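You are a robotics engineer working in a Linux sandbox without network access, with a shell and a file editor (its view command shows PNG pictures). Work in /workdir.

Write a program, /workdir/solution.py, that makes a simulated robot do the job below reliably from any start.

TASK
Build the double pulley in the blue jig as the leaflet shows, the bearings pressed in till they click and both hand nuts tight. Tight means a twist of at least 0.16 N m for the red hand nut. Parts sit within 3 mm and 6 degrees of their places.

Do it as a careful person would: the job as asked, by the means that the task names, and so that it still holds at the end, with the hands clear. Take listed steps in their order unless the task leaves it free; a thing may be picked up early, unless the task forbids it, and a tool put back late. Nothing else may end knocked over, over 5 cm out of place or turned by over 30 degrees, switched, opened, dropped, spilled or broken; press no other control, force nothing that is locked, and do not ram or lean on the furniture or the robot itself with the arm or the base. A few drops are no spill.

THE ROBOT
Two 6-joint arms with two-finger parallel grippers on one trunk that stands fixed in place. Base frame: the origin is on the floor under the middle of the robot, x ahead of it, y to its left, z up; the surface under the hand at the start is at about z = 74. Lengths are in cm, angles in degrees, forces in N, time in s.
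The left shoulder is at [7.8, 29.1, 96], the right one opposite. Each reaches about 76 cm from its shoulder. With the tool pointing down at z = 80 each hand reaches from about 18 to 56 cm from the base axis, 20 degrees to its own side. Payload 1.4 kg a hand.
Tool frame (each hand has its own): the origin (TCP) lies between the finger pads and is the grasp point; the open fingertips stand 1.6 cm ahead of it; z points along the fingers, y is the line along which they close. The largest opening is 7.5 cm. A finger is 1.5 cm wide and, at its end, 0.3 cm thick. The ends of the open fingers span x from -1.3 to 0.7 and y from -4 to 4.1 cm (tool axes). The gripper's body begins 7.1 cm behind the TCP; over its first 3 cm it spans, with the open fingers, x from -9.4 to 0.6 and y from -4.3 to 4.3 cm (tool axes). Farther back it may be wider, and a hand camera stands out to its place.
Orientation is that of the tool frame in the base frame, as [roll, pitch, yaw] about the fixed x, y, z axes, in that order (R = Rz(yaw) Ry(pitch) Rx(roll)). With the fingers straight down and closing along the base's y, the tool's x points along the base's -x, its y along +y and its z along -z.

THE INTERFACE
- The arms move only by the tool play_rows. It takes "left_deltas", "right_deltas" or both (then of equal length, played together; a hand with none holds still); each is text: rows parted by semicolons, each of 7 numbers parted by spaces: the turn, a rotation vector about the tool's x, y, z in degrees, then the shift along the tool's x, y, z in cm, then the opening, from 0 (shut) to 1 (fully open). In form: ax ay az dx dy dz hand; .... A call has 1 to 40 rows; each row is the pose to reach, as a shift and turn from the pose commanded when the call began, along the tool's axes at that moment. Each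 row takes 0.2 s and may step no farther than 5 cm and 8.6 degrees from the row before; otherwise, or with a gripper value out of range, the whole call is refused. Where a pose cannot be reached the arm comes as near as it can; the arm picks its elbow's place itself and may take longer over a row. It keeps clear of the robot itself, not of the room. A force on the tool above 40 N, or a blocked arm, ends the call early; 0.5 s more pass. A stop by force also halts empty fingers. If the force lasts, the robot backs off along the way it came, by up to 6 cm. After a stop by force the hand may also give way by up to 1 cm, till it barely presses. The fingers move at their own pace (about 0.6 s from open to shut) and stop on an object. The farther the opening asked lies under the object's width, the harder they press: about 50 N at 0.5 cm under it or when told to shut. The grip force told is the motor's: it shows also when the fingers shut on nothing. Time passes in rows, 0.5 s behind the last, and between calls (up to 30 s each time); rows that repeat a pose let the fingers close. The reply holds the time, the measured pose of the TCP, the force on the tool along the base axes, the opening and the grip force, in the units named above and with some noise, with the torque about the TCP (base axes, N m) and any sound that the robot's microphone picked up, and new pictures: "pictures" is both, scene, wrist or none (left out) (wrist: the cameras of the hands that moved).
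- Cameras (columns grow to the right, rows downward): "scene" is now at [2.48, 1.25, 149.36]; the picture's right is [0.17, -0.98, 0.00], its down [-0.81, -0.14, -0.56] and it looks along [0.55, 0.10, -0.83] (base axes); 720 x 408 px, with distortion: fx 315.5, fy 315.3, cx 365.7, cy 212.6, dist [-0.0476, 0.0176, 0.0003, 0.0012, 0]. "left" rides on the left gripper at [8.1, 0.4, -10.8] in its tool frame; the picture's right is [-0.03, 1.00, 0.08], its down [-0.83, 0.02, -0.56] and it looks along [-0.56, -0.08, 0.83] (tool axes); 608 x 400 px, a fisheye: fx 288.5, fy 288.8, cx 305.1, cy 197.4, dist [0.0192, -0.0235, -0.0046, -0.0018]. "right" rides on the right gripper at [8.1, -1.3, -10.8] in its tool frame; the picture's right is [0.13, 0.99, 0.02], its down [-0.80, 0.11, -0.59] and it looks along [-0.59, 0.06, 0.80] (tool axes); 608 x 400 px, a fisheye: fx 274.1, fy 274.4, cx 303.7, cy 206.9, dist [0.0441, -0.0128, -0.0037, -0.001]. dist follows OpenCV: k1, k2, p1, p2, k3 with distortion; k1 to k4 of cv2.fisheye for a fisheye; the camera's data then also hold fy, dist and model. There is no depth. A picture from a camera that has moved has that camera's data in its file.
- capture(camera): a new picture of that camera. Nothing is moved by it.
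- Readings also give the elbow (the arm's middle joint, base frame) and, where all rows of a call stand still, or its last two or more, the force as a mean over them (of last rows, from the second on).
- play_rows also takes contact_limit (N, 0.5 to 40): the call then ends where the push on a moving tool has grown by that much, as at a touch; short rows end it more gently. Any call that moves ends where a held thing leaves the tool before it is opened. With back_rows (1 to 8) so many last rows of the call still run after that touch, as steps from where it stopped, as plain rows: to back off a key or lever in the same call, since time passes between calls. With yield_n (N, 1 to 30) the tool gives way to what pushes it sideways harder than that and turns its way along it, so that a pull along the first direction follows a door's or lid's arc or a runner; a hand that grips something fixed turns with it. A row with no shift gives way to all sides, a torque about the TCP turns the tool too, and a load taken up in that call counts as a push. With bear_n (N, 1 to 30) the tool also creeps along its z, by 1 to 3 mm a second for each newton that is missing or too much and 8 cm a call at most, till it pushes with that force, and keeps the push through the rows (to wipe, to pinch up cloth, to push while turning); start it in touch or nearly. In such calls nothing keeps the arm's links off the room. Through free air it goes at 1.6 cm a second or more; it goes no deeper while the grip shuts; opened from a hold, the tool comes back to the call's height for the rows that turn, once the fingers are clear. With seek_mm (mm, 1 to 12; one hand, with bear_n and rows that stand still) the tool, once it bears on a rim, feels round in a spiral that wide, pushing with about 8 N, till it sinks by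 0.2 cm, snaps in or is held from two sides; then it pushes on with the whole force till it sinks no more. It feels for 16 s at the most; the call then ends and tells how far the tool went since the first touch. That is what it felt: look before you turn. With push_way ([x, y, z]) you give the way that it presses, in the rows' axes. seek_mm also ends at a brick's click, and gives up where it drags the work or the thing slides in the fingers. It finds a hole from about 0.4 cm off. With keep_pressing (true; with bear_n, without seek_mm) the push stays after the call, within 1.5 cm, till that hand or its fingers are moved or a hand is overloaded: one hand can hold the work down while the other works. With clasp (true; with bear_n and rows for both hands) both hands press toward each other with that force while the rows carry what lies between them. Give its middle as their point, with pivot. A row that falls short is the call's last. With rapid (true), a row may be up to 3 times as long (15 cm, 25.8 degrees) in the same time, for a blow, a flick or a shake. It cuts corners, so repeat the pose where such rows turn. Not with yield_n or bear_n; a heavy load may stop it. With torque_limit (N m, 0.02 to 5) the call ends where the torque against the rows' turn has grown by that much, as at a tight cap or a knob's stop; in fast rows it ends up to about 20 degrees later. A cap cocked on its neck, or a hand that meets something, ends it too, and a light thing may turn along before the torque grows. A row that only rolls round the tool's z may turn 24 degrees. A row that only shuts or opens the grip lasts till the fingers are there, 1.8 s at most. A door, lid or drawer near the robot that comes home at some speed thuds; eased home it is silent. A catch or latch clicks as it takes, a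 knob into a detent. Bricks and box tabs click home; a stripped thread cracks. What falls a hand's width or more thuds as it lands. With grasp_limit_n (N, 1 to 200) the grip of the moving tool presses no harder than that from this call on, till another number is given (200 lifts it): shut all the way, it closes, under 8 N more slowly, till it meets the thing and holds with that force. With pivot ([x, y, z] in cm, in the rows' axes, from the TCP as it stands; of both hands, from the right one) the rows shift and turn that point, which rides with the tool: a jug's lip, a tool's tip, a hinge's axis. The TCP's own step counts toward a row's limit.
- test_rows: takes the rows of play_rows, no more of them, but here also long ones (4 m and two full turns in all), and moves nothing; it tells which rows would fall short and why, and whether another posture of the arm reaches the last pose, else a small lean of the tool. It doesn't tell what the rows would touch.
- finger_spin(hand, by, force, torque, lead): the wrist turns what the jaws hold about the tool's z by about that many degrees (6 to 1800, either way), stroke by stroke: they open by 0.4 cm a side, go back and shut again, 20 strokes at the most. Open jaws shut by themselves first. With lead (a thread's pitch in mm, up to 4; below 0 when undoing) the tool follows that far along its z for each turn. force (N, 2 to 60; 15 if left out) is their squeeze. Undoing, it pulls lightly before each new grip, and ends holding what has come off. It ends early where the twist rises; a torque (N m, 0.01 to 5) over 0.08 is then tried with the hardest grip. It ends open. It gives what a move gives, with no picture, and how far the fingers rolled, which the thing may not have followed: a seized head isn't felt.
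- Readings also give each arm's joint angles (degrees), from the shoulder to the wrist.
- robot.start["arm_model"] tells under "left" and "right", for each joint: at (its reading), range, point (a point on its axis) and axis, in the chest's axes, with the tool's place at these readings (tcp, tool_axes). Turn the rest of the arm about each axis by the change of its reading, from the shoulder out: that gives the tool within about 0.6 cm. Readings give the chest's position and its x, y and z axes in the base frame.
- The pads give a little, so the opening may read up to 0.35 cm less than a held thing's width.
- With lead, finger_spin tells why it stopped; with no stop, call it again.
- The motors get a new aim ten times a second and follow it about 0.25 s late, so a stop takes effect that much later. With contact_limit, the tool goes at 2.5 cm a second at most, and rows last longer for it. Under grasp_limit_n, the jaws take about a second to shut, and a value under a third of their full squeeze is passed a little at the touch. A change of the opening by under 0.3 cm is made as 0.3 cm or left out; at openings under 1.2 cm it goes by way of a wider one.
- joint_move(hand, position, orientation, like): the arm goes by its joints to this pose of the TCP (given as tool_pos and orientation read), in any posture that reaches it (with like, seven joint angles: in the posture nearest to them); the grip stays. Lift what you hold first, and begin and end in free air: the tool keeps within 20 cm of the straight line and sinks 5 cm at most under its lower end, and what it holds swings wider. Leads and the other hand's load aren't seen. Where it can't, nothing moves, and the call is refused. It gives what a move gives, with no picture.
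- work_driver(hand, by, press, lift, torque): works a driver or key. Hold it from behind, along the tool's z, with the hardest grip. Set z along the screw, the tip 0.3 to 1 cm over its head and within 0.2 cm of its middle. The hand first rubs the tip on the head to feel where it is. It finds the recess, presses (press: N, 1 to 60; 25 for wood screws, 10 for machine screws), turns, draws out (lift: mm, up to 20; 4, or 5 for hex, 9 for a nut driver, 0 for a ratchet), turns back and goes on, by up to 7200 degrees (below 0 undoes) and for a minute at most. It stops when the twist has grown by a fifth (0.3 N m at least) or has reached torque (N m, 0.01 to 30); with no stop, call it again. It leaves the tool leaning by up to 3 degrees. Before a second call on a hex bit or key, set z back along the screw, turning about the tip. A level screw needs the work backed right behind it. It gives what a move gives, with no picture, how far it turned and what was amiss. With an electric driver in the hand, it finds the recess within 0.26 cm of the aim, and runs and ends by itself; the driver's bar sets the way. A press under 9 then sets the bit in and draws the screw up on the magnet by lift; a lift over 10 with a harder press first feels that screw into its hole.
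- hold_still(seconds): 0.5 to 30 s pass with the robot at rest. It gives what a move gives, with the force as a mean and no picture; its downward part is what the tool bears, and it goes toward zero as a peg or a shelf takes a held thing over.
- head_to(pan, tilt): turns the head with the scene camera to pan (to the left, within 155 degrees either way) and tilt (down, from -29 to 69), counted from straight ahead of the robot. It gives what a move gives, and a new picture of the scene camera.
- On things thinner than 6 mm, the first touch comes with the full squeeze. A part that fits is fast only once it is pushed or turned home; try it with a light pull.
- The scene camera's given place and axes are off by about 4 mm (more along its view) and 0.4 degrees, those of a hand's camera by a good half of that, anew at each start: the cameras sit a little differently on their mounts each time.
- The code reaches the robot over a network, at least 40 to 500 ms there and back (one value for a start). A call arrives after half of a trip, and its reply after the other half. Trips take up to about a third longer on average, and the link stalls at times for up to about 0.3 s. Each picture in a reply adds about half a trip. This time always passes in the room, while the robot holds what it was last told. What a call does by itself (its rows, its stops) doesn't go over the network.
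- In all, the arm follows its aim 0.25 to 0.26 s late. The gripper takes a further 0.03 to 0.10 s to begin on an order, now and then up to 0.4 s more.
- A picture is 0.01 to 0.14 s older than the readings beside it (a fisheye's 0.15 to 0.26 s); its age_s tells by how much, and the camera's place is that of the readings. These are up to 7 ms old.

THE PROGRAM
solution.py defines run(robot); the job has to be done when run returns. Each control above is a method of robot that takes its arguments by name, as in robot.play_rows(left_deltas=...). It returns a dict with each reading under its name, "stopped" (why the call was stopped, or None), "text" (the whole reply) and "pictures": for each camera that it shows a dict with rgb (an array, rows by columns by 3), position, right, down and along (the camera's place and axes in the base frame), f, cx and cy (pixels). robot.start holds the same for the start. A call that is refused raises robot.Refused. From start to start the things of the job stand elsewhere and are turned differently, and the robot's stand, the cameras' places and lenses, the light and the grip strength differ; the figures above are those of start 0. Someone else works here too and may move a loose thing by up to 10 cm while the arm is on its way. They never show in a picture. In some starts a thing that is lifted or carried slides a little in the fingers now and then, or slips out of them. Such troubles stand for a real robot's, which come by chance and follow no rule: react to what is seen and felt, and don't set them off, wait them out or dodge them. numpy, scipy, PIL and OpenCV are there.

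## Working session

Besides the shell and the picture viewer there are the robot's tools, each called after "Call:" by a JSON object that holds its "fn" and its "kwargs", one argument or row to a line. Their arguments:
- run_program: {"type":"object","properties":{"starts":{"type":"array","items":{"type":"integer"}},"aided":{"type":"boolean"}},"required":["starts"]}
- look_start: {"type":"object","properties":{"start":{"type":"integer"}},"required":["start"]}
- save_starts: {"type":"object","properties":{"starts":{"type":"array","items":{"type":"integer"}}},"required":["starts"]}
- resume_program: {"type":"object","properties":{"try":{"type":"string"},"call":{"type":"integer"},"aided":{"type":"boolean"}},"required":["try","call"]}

Start 0 reads:
clock: 0.0
left_tool_pos: [29.58, 15.72, 99.56]
left_orientation: [179.8, 0.4, 179.9]
left_wrist_force: [1.3, -0.5, -0.5]
left_moment: [-0.02, -0.01, -0.02]
left_opening: 7.49
left_grasp_force: 0.1
left_joint angles: [27.2, 9.0, 0.0, 91.2, 79.5, 90.3, 27.2]
left_elbow: [11.51, 27.18, 122.1]
right_tool_pos: [31.98, -9.62, 96.3]
right_orientation: [179.7, 0.3, -179.8]
right_wrist_force: [-0.4, 0.2, 0.0]
right_moment: [0.0, 0.0, -0.01]
right_opening: 7.49
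right_grasp_force: 0.1
right_joint angles: [33.8, 20.4, 0.0, 84.3, 74.9, 89.9, 33.6]
right_elbow: [15.29, -23.8, 120.71]
chest position: [0.02, 0.0, 95.98]
chest axes: [[1.0, 0.0002, 0.0], [-0.0002, 1.0, 0.0], [0.0, 0.0, 1.0]]
head pan, tilt: [10.0, 55.8]
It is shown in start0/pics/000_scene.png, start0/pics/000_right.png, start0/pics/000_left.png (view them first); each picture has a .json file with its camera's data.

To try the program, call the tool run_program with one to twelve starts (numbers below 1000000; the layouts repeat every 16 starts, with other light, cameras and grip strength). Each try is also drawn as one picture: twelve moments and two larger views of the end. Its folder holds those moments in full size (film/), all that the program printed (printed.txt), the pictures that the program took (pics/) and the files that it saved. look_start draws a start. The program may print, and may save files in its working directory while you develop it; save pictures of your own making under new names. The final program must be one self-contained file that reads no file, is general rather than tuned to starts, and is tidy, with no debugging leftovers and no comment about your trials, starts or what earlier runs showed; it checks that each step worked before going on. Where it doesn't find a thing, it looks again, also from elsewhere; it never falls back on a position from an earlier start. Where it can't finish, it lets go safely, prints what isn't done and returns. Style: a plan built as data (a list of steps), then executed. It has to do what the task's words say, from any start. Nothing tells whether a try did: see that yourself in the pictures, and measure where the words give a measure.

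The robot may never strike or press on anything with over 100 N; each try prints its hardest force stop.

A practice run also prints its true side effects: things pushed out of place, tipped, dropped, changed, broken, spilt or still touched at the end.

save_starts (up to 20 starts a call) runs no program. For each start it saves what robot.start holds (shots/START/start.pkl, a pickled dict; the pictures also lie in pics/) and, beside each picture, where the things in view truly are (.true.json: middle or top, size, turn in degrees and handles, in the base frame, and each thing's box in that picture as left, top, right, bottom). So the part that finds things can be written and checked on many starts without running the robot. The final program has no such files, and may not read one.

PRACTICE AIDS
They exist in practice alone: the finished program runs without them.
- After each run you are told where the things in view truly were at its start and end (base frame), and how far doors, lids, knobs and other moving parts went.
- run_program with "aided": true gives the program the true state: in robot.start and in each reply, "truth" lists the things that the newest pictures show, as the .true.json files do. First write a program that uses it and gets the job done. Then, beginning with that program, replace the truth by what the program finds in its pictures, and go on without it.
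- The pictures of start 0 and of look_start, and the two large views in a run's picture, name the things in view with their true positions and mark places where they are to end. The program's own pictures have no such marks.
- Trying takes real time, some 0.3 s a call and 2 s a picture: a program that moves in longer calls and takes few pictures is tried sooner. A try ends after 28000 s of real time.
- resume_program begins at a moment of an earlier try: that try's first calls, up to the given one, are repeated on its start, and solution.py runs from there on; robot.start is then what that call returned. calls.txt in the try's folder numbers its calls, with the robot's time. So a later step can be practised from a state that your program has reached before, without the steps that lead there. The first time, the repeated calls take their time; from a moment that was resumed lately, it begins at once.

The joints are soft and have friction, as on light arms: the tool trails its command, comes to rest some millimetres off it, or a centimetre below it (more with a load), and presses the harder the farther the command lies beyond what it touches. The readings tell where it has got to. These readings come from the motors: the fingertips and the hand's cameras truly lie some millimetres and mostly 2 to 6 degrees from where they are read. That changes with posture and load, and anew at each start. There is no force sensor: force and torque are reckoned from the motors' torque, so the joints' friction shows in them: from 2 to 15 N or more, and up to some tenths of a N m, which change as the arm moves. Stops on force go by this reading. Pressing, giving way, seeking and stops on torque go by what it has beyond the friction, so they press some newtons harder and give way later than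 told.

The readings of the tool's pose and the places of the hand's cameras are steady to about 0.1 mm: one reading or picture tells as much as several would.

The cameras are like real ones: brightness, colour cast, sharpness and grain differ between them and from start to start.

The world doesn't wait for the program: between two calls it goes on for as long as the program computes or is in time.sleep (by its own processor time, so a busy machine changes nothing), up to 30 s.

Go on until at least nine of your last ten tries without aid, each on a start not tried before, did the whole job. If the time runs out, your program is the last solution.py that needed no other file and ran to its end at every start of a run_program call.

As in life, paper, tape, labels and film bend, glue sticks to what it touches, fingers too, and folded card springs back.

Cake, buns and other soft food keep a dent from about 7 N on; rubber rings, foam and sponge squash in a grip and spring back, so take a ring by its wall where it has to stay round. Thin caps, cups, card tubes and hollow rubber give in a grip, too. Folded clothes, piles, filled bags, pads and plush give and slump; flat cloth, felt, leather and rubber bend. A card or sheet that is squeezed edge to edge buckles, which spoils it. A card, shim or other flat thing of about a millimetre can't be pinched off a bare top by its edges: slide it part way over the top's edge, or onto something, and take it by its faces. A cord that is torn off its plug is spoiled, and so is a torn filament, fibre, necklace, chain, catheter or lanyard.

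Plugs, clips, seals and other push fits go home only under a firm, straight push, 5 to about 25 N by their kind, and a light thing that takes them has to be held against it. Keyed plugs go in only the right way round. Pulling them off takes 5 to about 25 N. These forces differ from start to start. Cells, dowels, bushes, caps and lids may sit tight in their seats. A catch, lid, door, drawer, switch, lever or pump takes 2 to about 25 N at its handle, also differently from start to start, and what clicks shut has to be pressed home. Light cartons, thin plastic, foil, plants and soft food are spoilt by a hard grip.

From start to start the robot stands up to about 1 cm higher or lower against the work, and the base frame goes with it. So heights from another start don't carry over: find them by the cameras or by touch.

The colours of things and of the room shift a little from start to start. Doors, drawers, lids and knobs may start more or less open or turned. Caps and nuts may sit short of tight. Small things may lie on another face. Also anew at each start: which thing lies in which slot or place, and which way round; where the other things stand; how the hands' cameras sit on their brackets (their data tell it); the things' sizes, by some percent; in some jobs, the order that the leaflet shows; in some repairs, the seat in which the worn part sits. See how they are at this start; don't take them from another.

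```bash
cd /workdir && ls -laR . | head -50 && cat start0/pics/*.json; nproc; free -g; python3 -c "import cv2, numpy, scipy; print(cv2.__version__, numpy.__version__, scipy.__version__)"
```

```text
.:
total 16
drwxr-xr-x  4 agent agent 4096 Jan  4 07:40 .
drwxr-xr-x 22 root  root  4096 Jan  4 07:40 ..
drwxr-xr-x  2 agent agent 4096 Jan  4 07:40 pics
drwxr-xr-x  3 agent agent 4096 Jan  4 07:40 start0

./pics:
total 8
drwxr-xr-x 2 agent agent 4096 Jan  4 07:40 .
drwxr-xr-x 4 agent agent 4096 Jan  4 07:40 ..

./start0:
total 12
drwxr-xr-x 3 agent agent 4096 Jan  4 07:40 .
drwxr-xr-x 4 agent agent 4096 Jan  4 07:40 ..
drwxr-xr-x 2 agent agent 4096 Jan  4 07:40 pics

./start0/pics:
total 1160
drwxr-xr-x 2 agent agent   4096 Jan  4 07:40 .
drwxr-xr-x 3 agent agent   4096 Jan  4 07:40 ..
-rw-r--r-- 1 agent agent    272 Jan  1  1970 000_left.json
-rw-r--r-- 1 agent agent 320194 Jan  1  1970 000_left.png
-rw-r--r-- 1 agent agent    273 Jan  1  1970 000_right.json
-rw-r--r-- 1 agent agent 381797 Jan  1  1970 000_right.png
-rw-r--r-- 1 agent agent    272 Jan  1  1970 000_scene.json
-rw-r--r-- 1 agent agent 454874 Jan  1  1970 000_scene.png
{"position": [21.44, 16.1, 110.39], "right": [0.0265, 0.9967, -0.0761], "down": [0.827, 0.021, 0.5617], "along": [0.5615, -0.0778, -0.8238], "f": 288.5, "cx": 305.1, "cy": 197.4, "fy": 288.8, "dist": [0.0192, -0.0235, -0.0046, -0.0018], "model": "fisheye", "age_s": 0.195}{"position": [23.86, -10.92, 107.07], "right": [-0.131, 0.9912, -0.0175], "down": [0.7924, 0.1153, 0.599], "along": [0.5958, 0.0646, -0.8005], "f": 274.1, "cx": 303.7, "cy": 206.9, "fy": 274.4, "dist": [0.0441, -0.0128, -0.0037, -0.001], "model": "fisheye", "age_s": 0.252}{"position": [2.48, 1.25, 149.36], "right": [0.1743, -0.9847, 0.0], "down": [-0.8146, -0.1442, -0.5618], "along":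 [0.5532, 0.0979, -0.8273], "f": 315.5, "cx": 365.7, "cy": 212.6, "fy": 315.3, "dist": [-0.0476, 0.0176, 0.0003, 0.0012, 0], "model": "radial", "age_s": 0.044}2
               total        used        free      shared  buff/cache   available
Mem:               3           0           3           0           0           3
Swap:              0           0           0
4.12.0 2.3.5 1.16.1
```

View /workdir/start0/pics/000_scene.png

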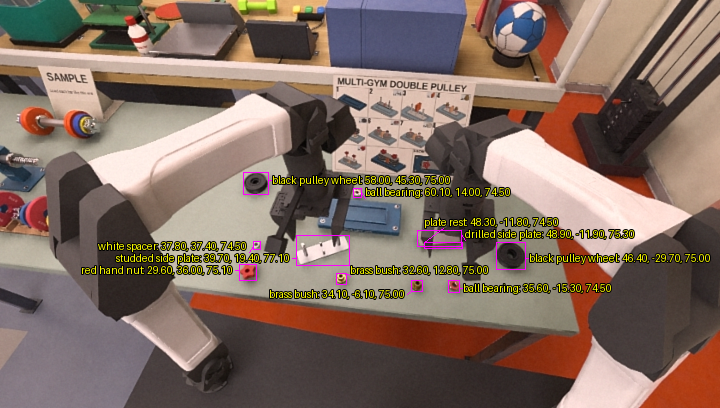

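View /workdir/start0/pics/000_right.png

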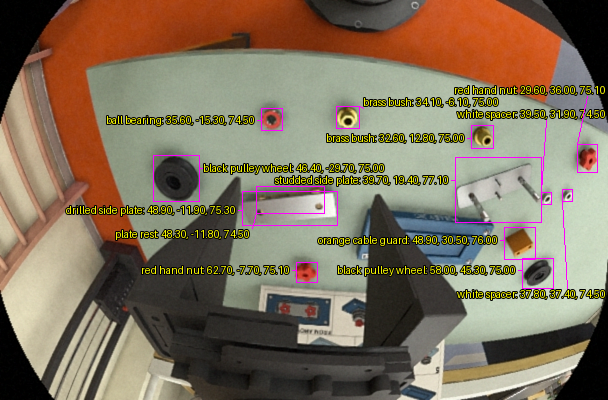

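View /workdir/start0/pics/000_left.png

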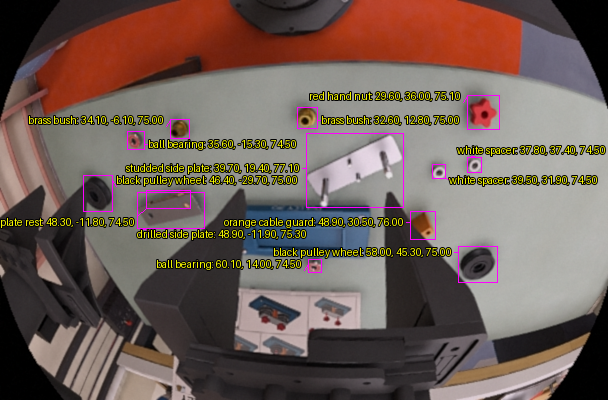

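Call:
{"fn": "save_starts", "kwargs": {
  "starts": [0,1,2,3,4,5,6,7,8,9,10,11,12,13,14,15]
}}

```text
shots/0: start.pkl, pics/000_scene.true.json, pics/000_right.true.json, pics/000_left.true.json
shots/1: start.pkl, pics/000_scene.true.json, pics/000_right.true.json, pics/000_left.true.json
shots/2: start.pkl, pics/000_scene.true.json, pics/000_right.true.json, pics/000_left.true.json
shots/3: start.pkl, pics/000_scene.true.json, pics/000_right.true.json, pics/000_left.true.json
shots/4: start.pkl, pics/000_scene.true.json, pics/000_right.true.json, pics/000_left.true.json
shots/5: start.pkl, pics/000_scene.true.json, pics/000_right.true.json, pics/000_left.true.json
shots/6: start.pkl, pics/000_scene.true.json, pics/000_right.true.json, pics/000_left.true.json
shots/7: start.pkl, pics/000_scene.true.json, pics/000_right.true.json, pics/000_left.true.json
shots/8: start.pkl, pics/000_scene.true.json, pics/000_right.true.json, pics/000_left.true.json
shots/9: start.pkl, pics/000_scene.true.json, pics/000_right.true.json, pics/000_left.true.json
shots/10: start.pkl, pics/000_scene.true.json, pics/000_right.true.json, pics/000_left.true.json
shots/11: start.pkl, pics/000_scene.true.json, pics/000_right.true.json, pics/000_left.true.json
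shots/12: start.pkl, pics/000_scene.true.json, pics/000_right.true.json, pics/000_left.true.json
shots/13: start.pkl, pics/000_scene.true.json, pics/000_right.true.json, pics/000_left.true.json
shots/14: start.pkl, pics/000_scene.true.json, pics/000_right.true.json, pics/000_left.true.json
shots/15: start.pkl, pics/000_scene.true.json, pics/000_right.true.json, pics/000_left.true.json
```

Call:
{"fn": "look_start", "kwargs": {
  "start": 1
}}

```text
clock: 0.0
left_tool_pos: [32.32, 22.87, 99.63]
left_orientation: [179.7, 0.1, -179.9]
left_wrist_force: [0.2, -0.5, 0.1]
left_moment: [-0.01, -0.02, -0.02]
left_opening: 7.5
left_grasp_force: 0.0
left_joint angles: [13.2, 9.5, 0.0, 90.6, 79.9, 90.3, 13.3]
left_elbow: [12.21, 28.52, 121.99]
right_tool_pos: [29.08, -41.56, 95.28]
right_orientation: [-179.0, -0.5, 179.8]
right_wrist_force: [0.0, 0.0, 0.3]
right_moment: [-0.01, 0.02, -0.03]
right_opening: 7.5
right_grasp_force: 0.0
right_joint angles: [-22.2, 6.1, 0.0, 104.5, 69.5, 91.1, -22.1]
right_elbow: [10.4, -31.81, 122.29]
chest position: [0.01, 0.0, 96.0]
chest axes: [[1.0, -0.0003, 0.0], [0.0003, 1.0, 0.0], [0.0, 0.0, 1.0]]
head pan, tilt: [21.7, 56.2]
pictures: runs/002_start1/pics/000_scene.png, runs/002_start1/pics/000_right.png, runs/002_start1/pics/000_left.png
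```

```bash
cd /workdir && ls shots/0 shots/0/pics && cat shots/0/pics/000_scene.true.json; echo; cat shots/0/pics/000_left.true.json; echo; python3 -c "
import pickle
d=pickle.load(open('shots/0/start.pkl','rb'))
for k,v in d.items():
    if k=='pictures':
        for c,p in v.items(): print(c,{a:(b if a!='rgb' else b.shape) for a,b in p.items()})
    else: print(k,':',v)
"
```

```text
shots/0:
pics
start.pkl

shots/0/pics:
000_left.json
000_left.png
000_left.true.json
000_right.json
000_right.png
000_right.true.json
000_scene.json
000_scene.png
000_scene.true.json
{"time_s": 0.0, "things": [{"name": "studded side plate", "centre": [39.7, 19.4, 77.1], "size": [13.8, 4.3, 6.3], "yaw": 121.0, "tilt": 0, "foot_top_z": [74.0, 80.3], "box": [296, 235, 349, 265]}, {"name": "orange cable guard", "centre": [48.9, 30.5, 76.0], "size": [1.4, 4.1, 4.1], "yaw": 45.0, "tilt": 0, "foot_top_z": [74.0, 78.0]}, {"name": "drilled side plate", "centre": [48.9, -11.9, 75.3], "size": [13.8, 4.3, 0.4], "yaw": 107.0, "tilt": 0, "foot_top_z": [75.1, 75.5], "box": [417, 230, 461, 246]}, {"name": "brass bush", "centre": [32.6, 12.8, 75.0], "size": [2.6, 2.6, 2.1], "yaw": 42.0, "tilt": 0, "foot_top_z": [74.0, 76.1], "box": [336, 273, 346, 284]}, {"name": "black pulley wheel", "centre": [58.0, 45.3, 75.0], "size": [6.9, 6.9, 2.2], "yaw": -142.0, "tilt": 0, "foot_top_z": [74.0, 76.1], "box": [243, 172, 268, 194]}, {"name": "white spacer", "centre": [39.5, 31.9, 74.5], "size": [1.9, 1.9, 1.0], "yaw": -131.0, "tilt": 0, "foot_top_z": [74.0, 74.9]}, {"name": "brass bush", "centre": [34.1, -6.1, 75.0], "size": [2.6, 2.6, 2.1], "yaw": 139.0, "tilt": 0, "foot_top_z": [74.0, 76.1], "box": [411, 280, 422, 291]}, {"name": "black pulley wheel", "centre": [46.4, -29.7, 75.0], "size": [6.9, 6.9, 2.2], "yaw":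 59.0, "tilt": 0, "foot_top_z": [74.0, 76.1], "box": [496, 242, 525, 269]}, {"name": "white spacer", "centre": [37.8, 37.4, 74.5], "size": [1.9, 1.9, 1.0], "yaw": -98.0, "tilt": 0, "foot_top_z": [74.0, 74.9], "box": [253, 241, 260, 249]}, {"name": "ball bearing", "centre": [60.1, 14.0, 74.5], "size": [2.6, 2.6, 1.0], "yaw": 78.0, "tilt": 0, "foot_top_z": [74.0, 74.9], "box": [353, 188, 361, 197]}, {"name": "red hand nut", "centre": [29.6, 36.0, 75.1], "size": [3.8, 4.0, 2.4], "yaw": -111.0, "tilt": 0, "foot_top_z": [74.0, 76.3], "box": [239, 264, 256, 280]}, {"name": "ball bearing", "centre": [35.6, -15.3, 74.5], "size": [2.6, 2.6, 1.0], "yaw": 2.0, "tilt": 0, "foot_top_z": [74.0, 74.9], "box": [448, 280, 459, 292]}, {"name": "red hand nut", "centre": [62.7, -7.7, 75.1], "size": [3.8, 4.0, 2.4], "yaw": 166.0, "tilt": 0, "foot_top_z": [74.0, 76.3]}, {"name": "plate rest", "centre": [48.3, -11.8, 74.5], "size": [10.4, 3.7, 1.2], "yaw": -70.0, "tilt": 0, "foot_top_z": [74.0, 75.1], "box": [424, 242, 462, 248]}]}
{"time_s": 0.0, "things": [{"name": "studded side plate", "centre": [39.7, 19.4, 77.1], "size": [13.8, 4.3, 6.3], "yaw": 121.0, "tilt": 0, "foot_top_z": [74.0, 80.3], "box": [306, 133, 403, 207]}, {"name": "orange cable guard", "centre": [48.9, 30.5, 76.0], "size": [1.4, 4.1, 4.1], "yaw": 45.0, "tilt": 0, "foot_top_z": [74.0, 78.0], "box": [410, 211, 435, 239]}, {"name": "drilled side plate", "centre": [48.9, -11.9, 75.3], "size": [13.8, 4.3, 0.4], "yaw": 107.0, "tilt": 0, "foot_top_z": [75.1, 75.5], "box": [137, 192, 204, 228]}, {"name": "brass bush", "centre": [32.6, 12.8, 75.0], "size": [2.6, 2.6, 2.1], "yaw": 42.0, "tilt": 0, "foot_top_z": [74.0, 76.1], "box": [297, 107, 317, 128]}, {"name": "black pulley wheel", "centre": [58.0, 45.3, 75.0], "size": [6.9, 6.9,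 2.2], "yaw": -142.0, "tilt": 0, "foot_top_z": [74.0, 76.1], "box": [458, 246, 497, 282]}, {"name": "white spacer", "centre": [39.5, 31.9, 74.5], "size": [1.9, 1.9, 1.0], "yaw": -131.0, "tilt": 0, "foot_top_z": [74.0, 74.9], "box": [432, 164, 445, 178]}, {"name": "brass bush", "centre": [34.1, -6.1, 75.0], "size": [2.6, 2.6, 2.1], "yaw": 139.0, "tilt": 0, "foot_top_z": [74.0, 76.1], "box": [170, 119, 189, 138]}, {"name": "black pulley wheel", "centre": [46.4, -29.7, 75.0], "size": [6.9, 6.9, 2.2], "yaw": 59.0, "tilt": 0, "foot_top_z": [74.0, 76.1], "box": [83, 175, 112, 211]}, {"name": "white spacer", "centre": [37.8, 37.4, 74.5], "size": [1.9, 1.9, 1.0], "yaw": -98.0, "tilt": 0, "foot_top_z": [74.0, 74.9], "box": [467, 157, 481, 172]}, {"name": "ball bearing", "centre": [60.1, 14.0, 74.5], "size": [2.6, 2.6, 1.0], "yaw": 78.0, "tilt": 0, "foot_top_z": [74.0, 74.9], "box": [308, 259, 321, 272]}, {"name": "red hand nut", "centre": [29.6, 36.0, 75.1], "size": [3.8, 4.0, 2.4], "yaw": -111.0, "tilt": 0, "foot_top_z": [74.0, 76.3], "box": [467, 95, 499, 129]}, {"name": "ball bearing", "centre": [35.6, -15.3, 74.5], "size": [2.6, 2.6, 1.0], "yaw": 2.0, "tilt": 0, "foot_top_z": [74.0, 74.9], "box": [127, 131, 144, 149]}, {"name": "red hand nut", "centre": [62.7, -7.7, 75.1], "size": [3.8, 4.0, 2.4], "yaw": 166.0, "tilt": 0, "foot_top_z": [74.0, 76.3]}, {"name": "plate rest", "centre": [48.3, -11.8, 74.5], "size": [10.4, 3.7, 1.2], "yaw": -70.0, "tilt": 0, "foot_top_z": [74.0, 75.1], "box": [146, 190, 190, 208]}]}
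stopped : None
text : clock: 0.0
left_tool_pos: [29.58, 15.72, 99.56]
left_orientation: [179.8, 0.4, 179.9]
left_wrist_force: [1.3, -0.5, -0.5]
left_moment: [-0.02, -0.01, -0.02]
left_opening: 7.49
left_grasp_force: 0.1
left_joint angles: [27.2, 9.0, 0.0, 91.2, 79.5, 90.3, 27.2]
left_elbow: [11.51, 27.18, 122.1]
right_tool_pos: [31.98, -9.62, 96.3]
right_orientation: [179.7, 0.3, -179.8]
right_wrist_force: [-0.4, 0.2, 0.0]
right_moment: [0.0, 0.0, -0.01]
right_opening: 7.49
right_grasp_force: 0.1
right_joint angles: [33.8, 20.4, 0.0, 84.3, 74.9, 89.9, 33.6]
right_elbow: [15.29, -23.8, 120.71]
chest position: [0.02, 0.0, 95.98]
chest axes: [[1.0, 0.0002, 0.0], [-0.0002, 1.0, 0.0], [0.0, 0.0, 1.0]]
head pan, tilt: [10.0, 55.8]
clock : 0.0
left_tool_pos : [29.58, 15.72, 99.56]
left_orientation : [179.8, 0.4, 179.9]
left_wrist_force : [1.3, -0.5, -0.5]
left_moment : [-0.02, -0.01, -0.02]
left_opening : 7.49
left_grasp_force : 0.1
left_joint angles : [27.2, 9.0, 0.0, 91.2, 79.5, 90.3, 27.2]
left_elbow : [11.51, 27.18, 122.1]
right_tool_pos : [31.98, -9.62, 96.3]
right_orientation : [179.7, 0.3, -179.8]
right_wrist_force : [-0.4, 0.2, 0.0]
right_moment : [0.0, 0.0, -0.01]
right_opening : 7.49
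right_grasp_force : 0.1
right_joint angles : [33.8, 20.4, 0.0, 84.3, 74.9, 89.9, 33.6]
right_elbow : [15.29, -23.8, 120.71]
chest position : [0.02, 0.0, 95.98]
chest axes : [[1.0, 0.0002, 0.0], [-0.0002, 1.0, 0.0], [0.0, 0.0, 1.0]]
head pan, tilt : [10.0, 55.8]
scene {'position': array([  2.48,   1.25, 149.36]), 'right': array([ 0.1743, -0.9847,  0.    ]), 'down': array([-0.8146, -0.1442, -0.5618]), 'along': array([ 0.5532,  0.0979, -0.8273]), 'f': 315.5, 'cx': 365.7, 'cy': 212.6, 'fy': 315.3, 'dist': array([-0.0476,  0.0176,  0.0003,  0.0012,  0.    ]), 'model': 'radial', 'age_s': 0.044, 'rgb': (408, 720, 3)}
right {'position': array([ 23.86, -10.92, 107.07]), 'right': array([-0.131 ,  0.9912, -0.0175]), 'down': array([0.7924, 0.1153, 0.599 ]), 'along': array([ 0.5958,  0.0646, -0.8005]), 'f': 274.1, 'cx': 303.7, 'cy': 206.9, 'fy': 274.4, 'dist': array([ 0.0441, -0.0128, -0.0037, -0.001 ]), 'model': 'fisheye', 'age_s': 0.252, 'rgb': (400, 608, 3)}
left {'position': array([ 21.44,  16.1 , 110.39]), 'right': array([ 0.0265,  0.9967, -0.0761]), 'down': array([0.827 , 0.021 , 0.5617]), 'along': array([ 0.5615, -0.0778, -0.8238]), 'f': 288.5, 'cx': 305.1, 'cy': 197.4, 'fy': 288.8, 'dist': array([ 0.0192, -0.0235, -0.0046, -0.0018]), 'model': 'fisheye', 'age_s': 0.195, 'rgb': (400, 608, 3)}
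arm_model : {'left': {'at': [27.22, 9.02, 0.0, 91.23, 79.5, 90.31, 27.15], 'range': [[-148.0, 173.0], [-88.0, 118.0], [0.0, 0.0], [2.0, 175.0], [-88.0, 88.0], [2.0, 178.0], [-118.0, 118.0]], 'point': [[6.0, 30.0, -4.09], [7.78, 29.08, 0.0], [7.78, 29.08, 0.0], [11.46, 27.19, 26.07], [33.85, 15.67, 27.62], [37.39, 13.85, 20.24], [33.9, 15.67, 16.69]], 'axis': [[0.0, 0.0, -1.0], [0.4574, 0.8892, 0.0], [0.0, 0.0, 0.0], [0.4574, 0.8892, 0.0], [0.4574, 0.8892, 0.0], [0.8892, -0.4574, 0.0044], [-0.0064, -0.0027, 1.0]], 'slides': [False, False, False, False, False, False, False], 'tcp': [29.58, 15.71, 3.56], 'tool_axes': [[-1.0, 0.0012, -0.0064], [0.0012, 1.0, 0.0027], [0.0064, 0.0027, -1.0]]}, 'right': {'at': [33.81, 20.4, 0.0, 84.29, 74.92, 89.89, 33.59], 'range': [[-148.0, 173.0], [-88.0, 118.0], [0.0, 0.0], [2.0, 175.0], [-88.0, 88.0], [2.0, 178.0], [-118.0, 118.0]], 'point': [[6.0, -30.0, -4.09], [7.66, -28.88, 0.0], [7.66, -28.88, 0.0], [15.31, -23.76, 24.74], [36.26, -9.73, 24.34], [39.59, -7.51, 16.97], [36.32, -9.68, 13.41]], 'axis': [[0.0, 0.0, 1.0], [-0.5565, 0.8309, 0.0], [0.0, 0.0, 0.0], [-0.5565, 0.8309, 0.0], [-0.5565, 0.8309, 0.0], [-0.8308, -0.5565, -0.0069], [0.0047, 0.0054, -1.0]], 'slides': [False, False, False, False, False, False, False], 'tcp': [31.98, -9.63, 0.29], 'tool_axes': [[-1.0, -0.0039, -0.0047], [-0.0039, 1.0, 0.0054], [0.0047, 0.0054, -1.0]]}}
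```

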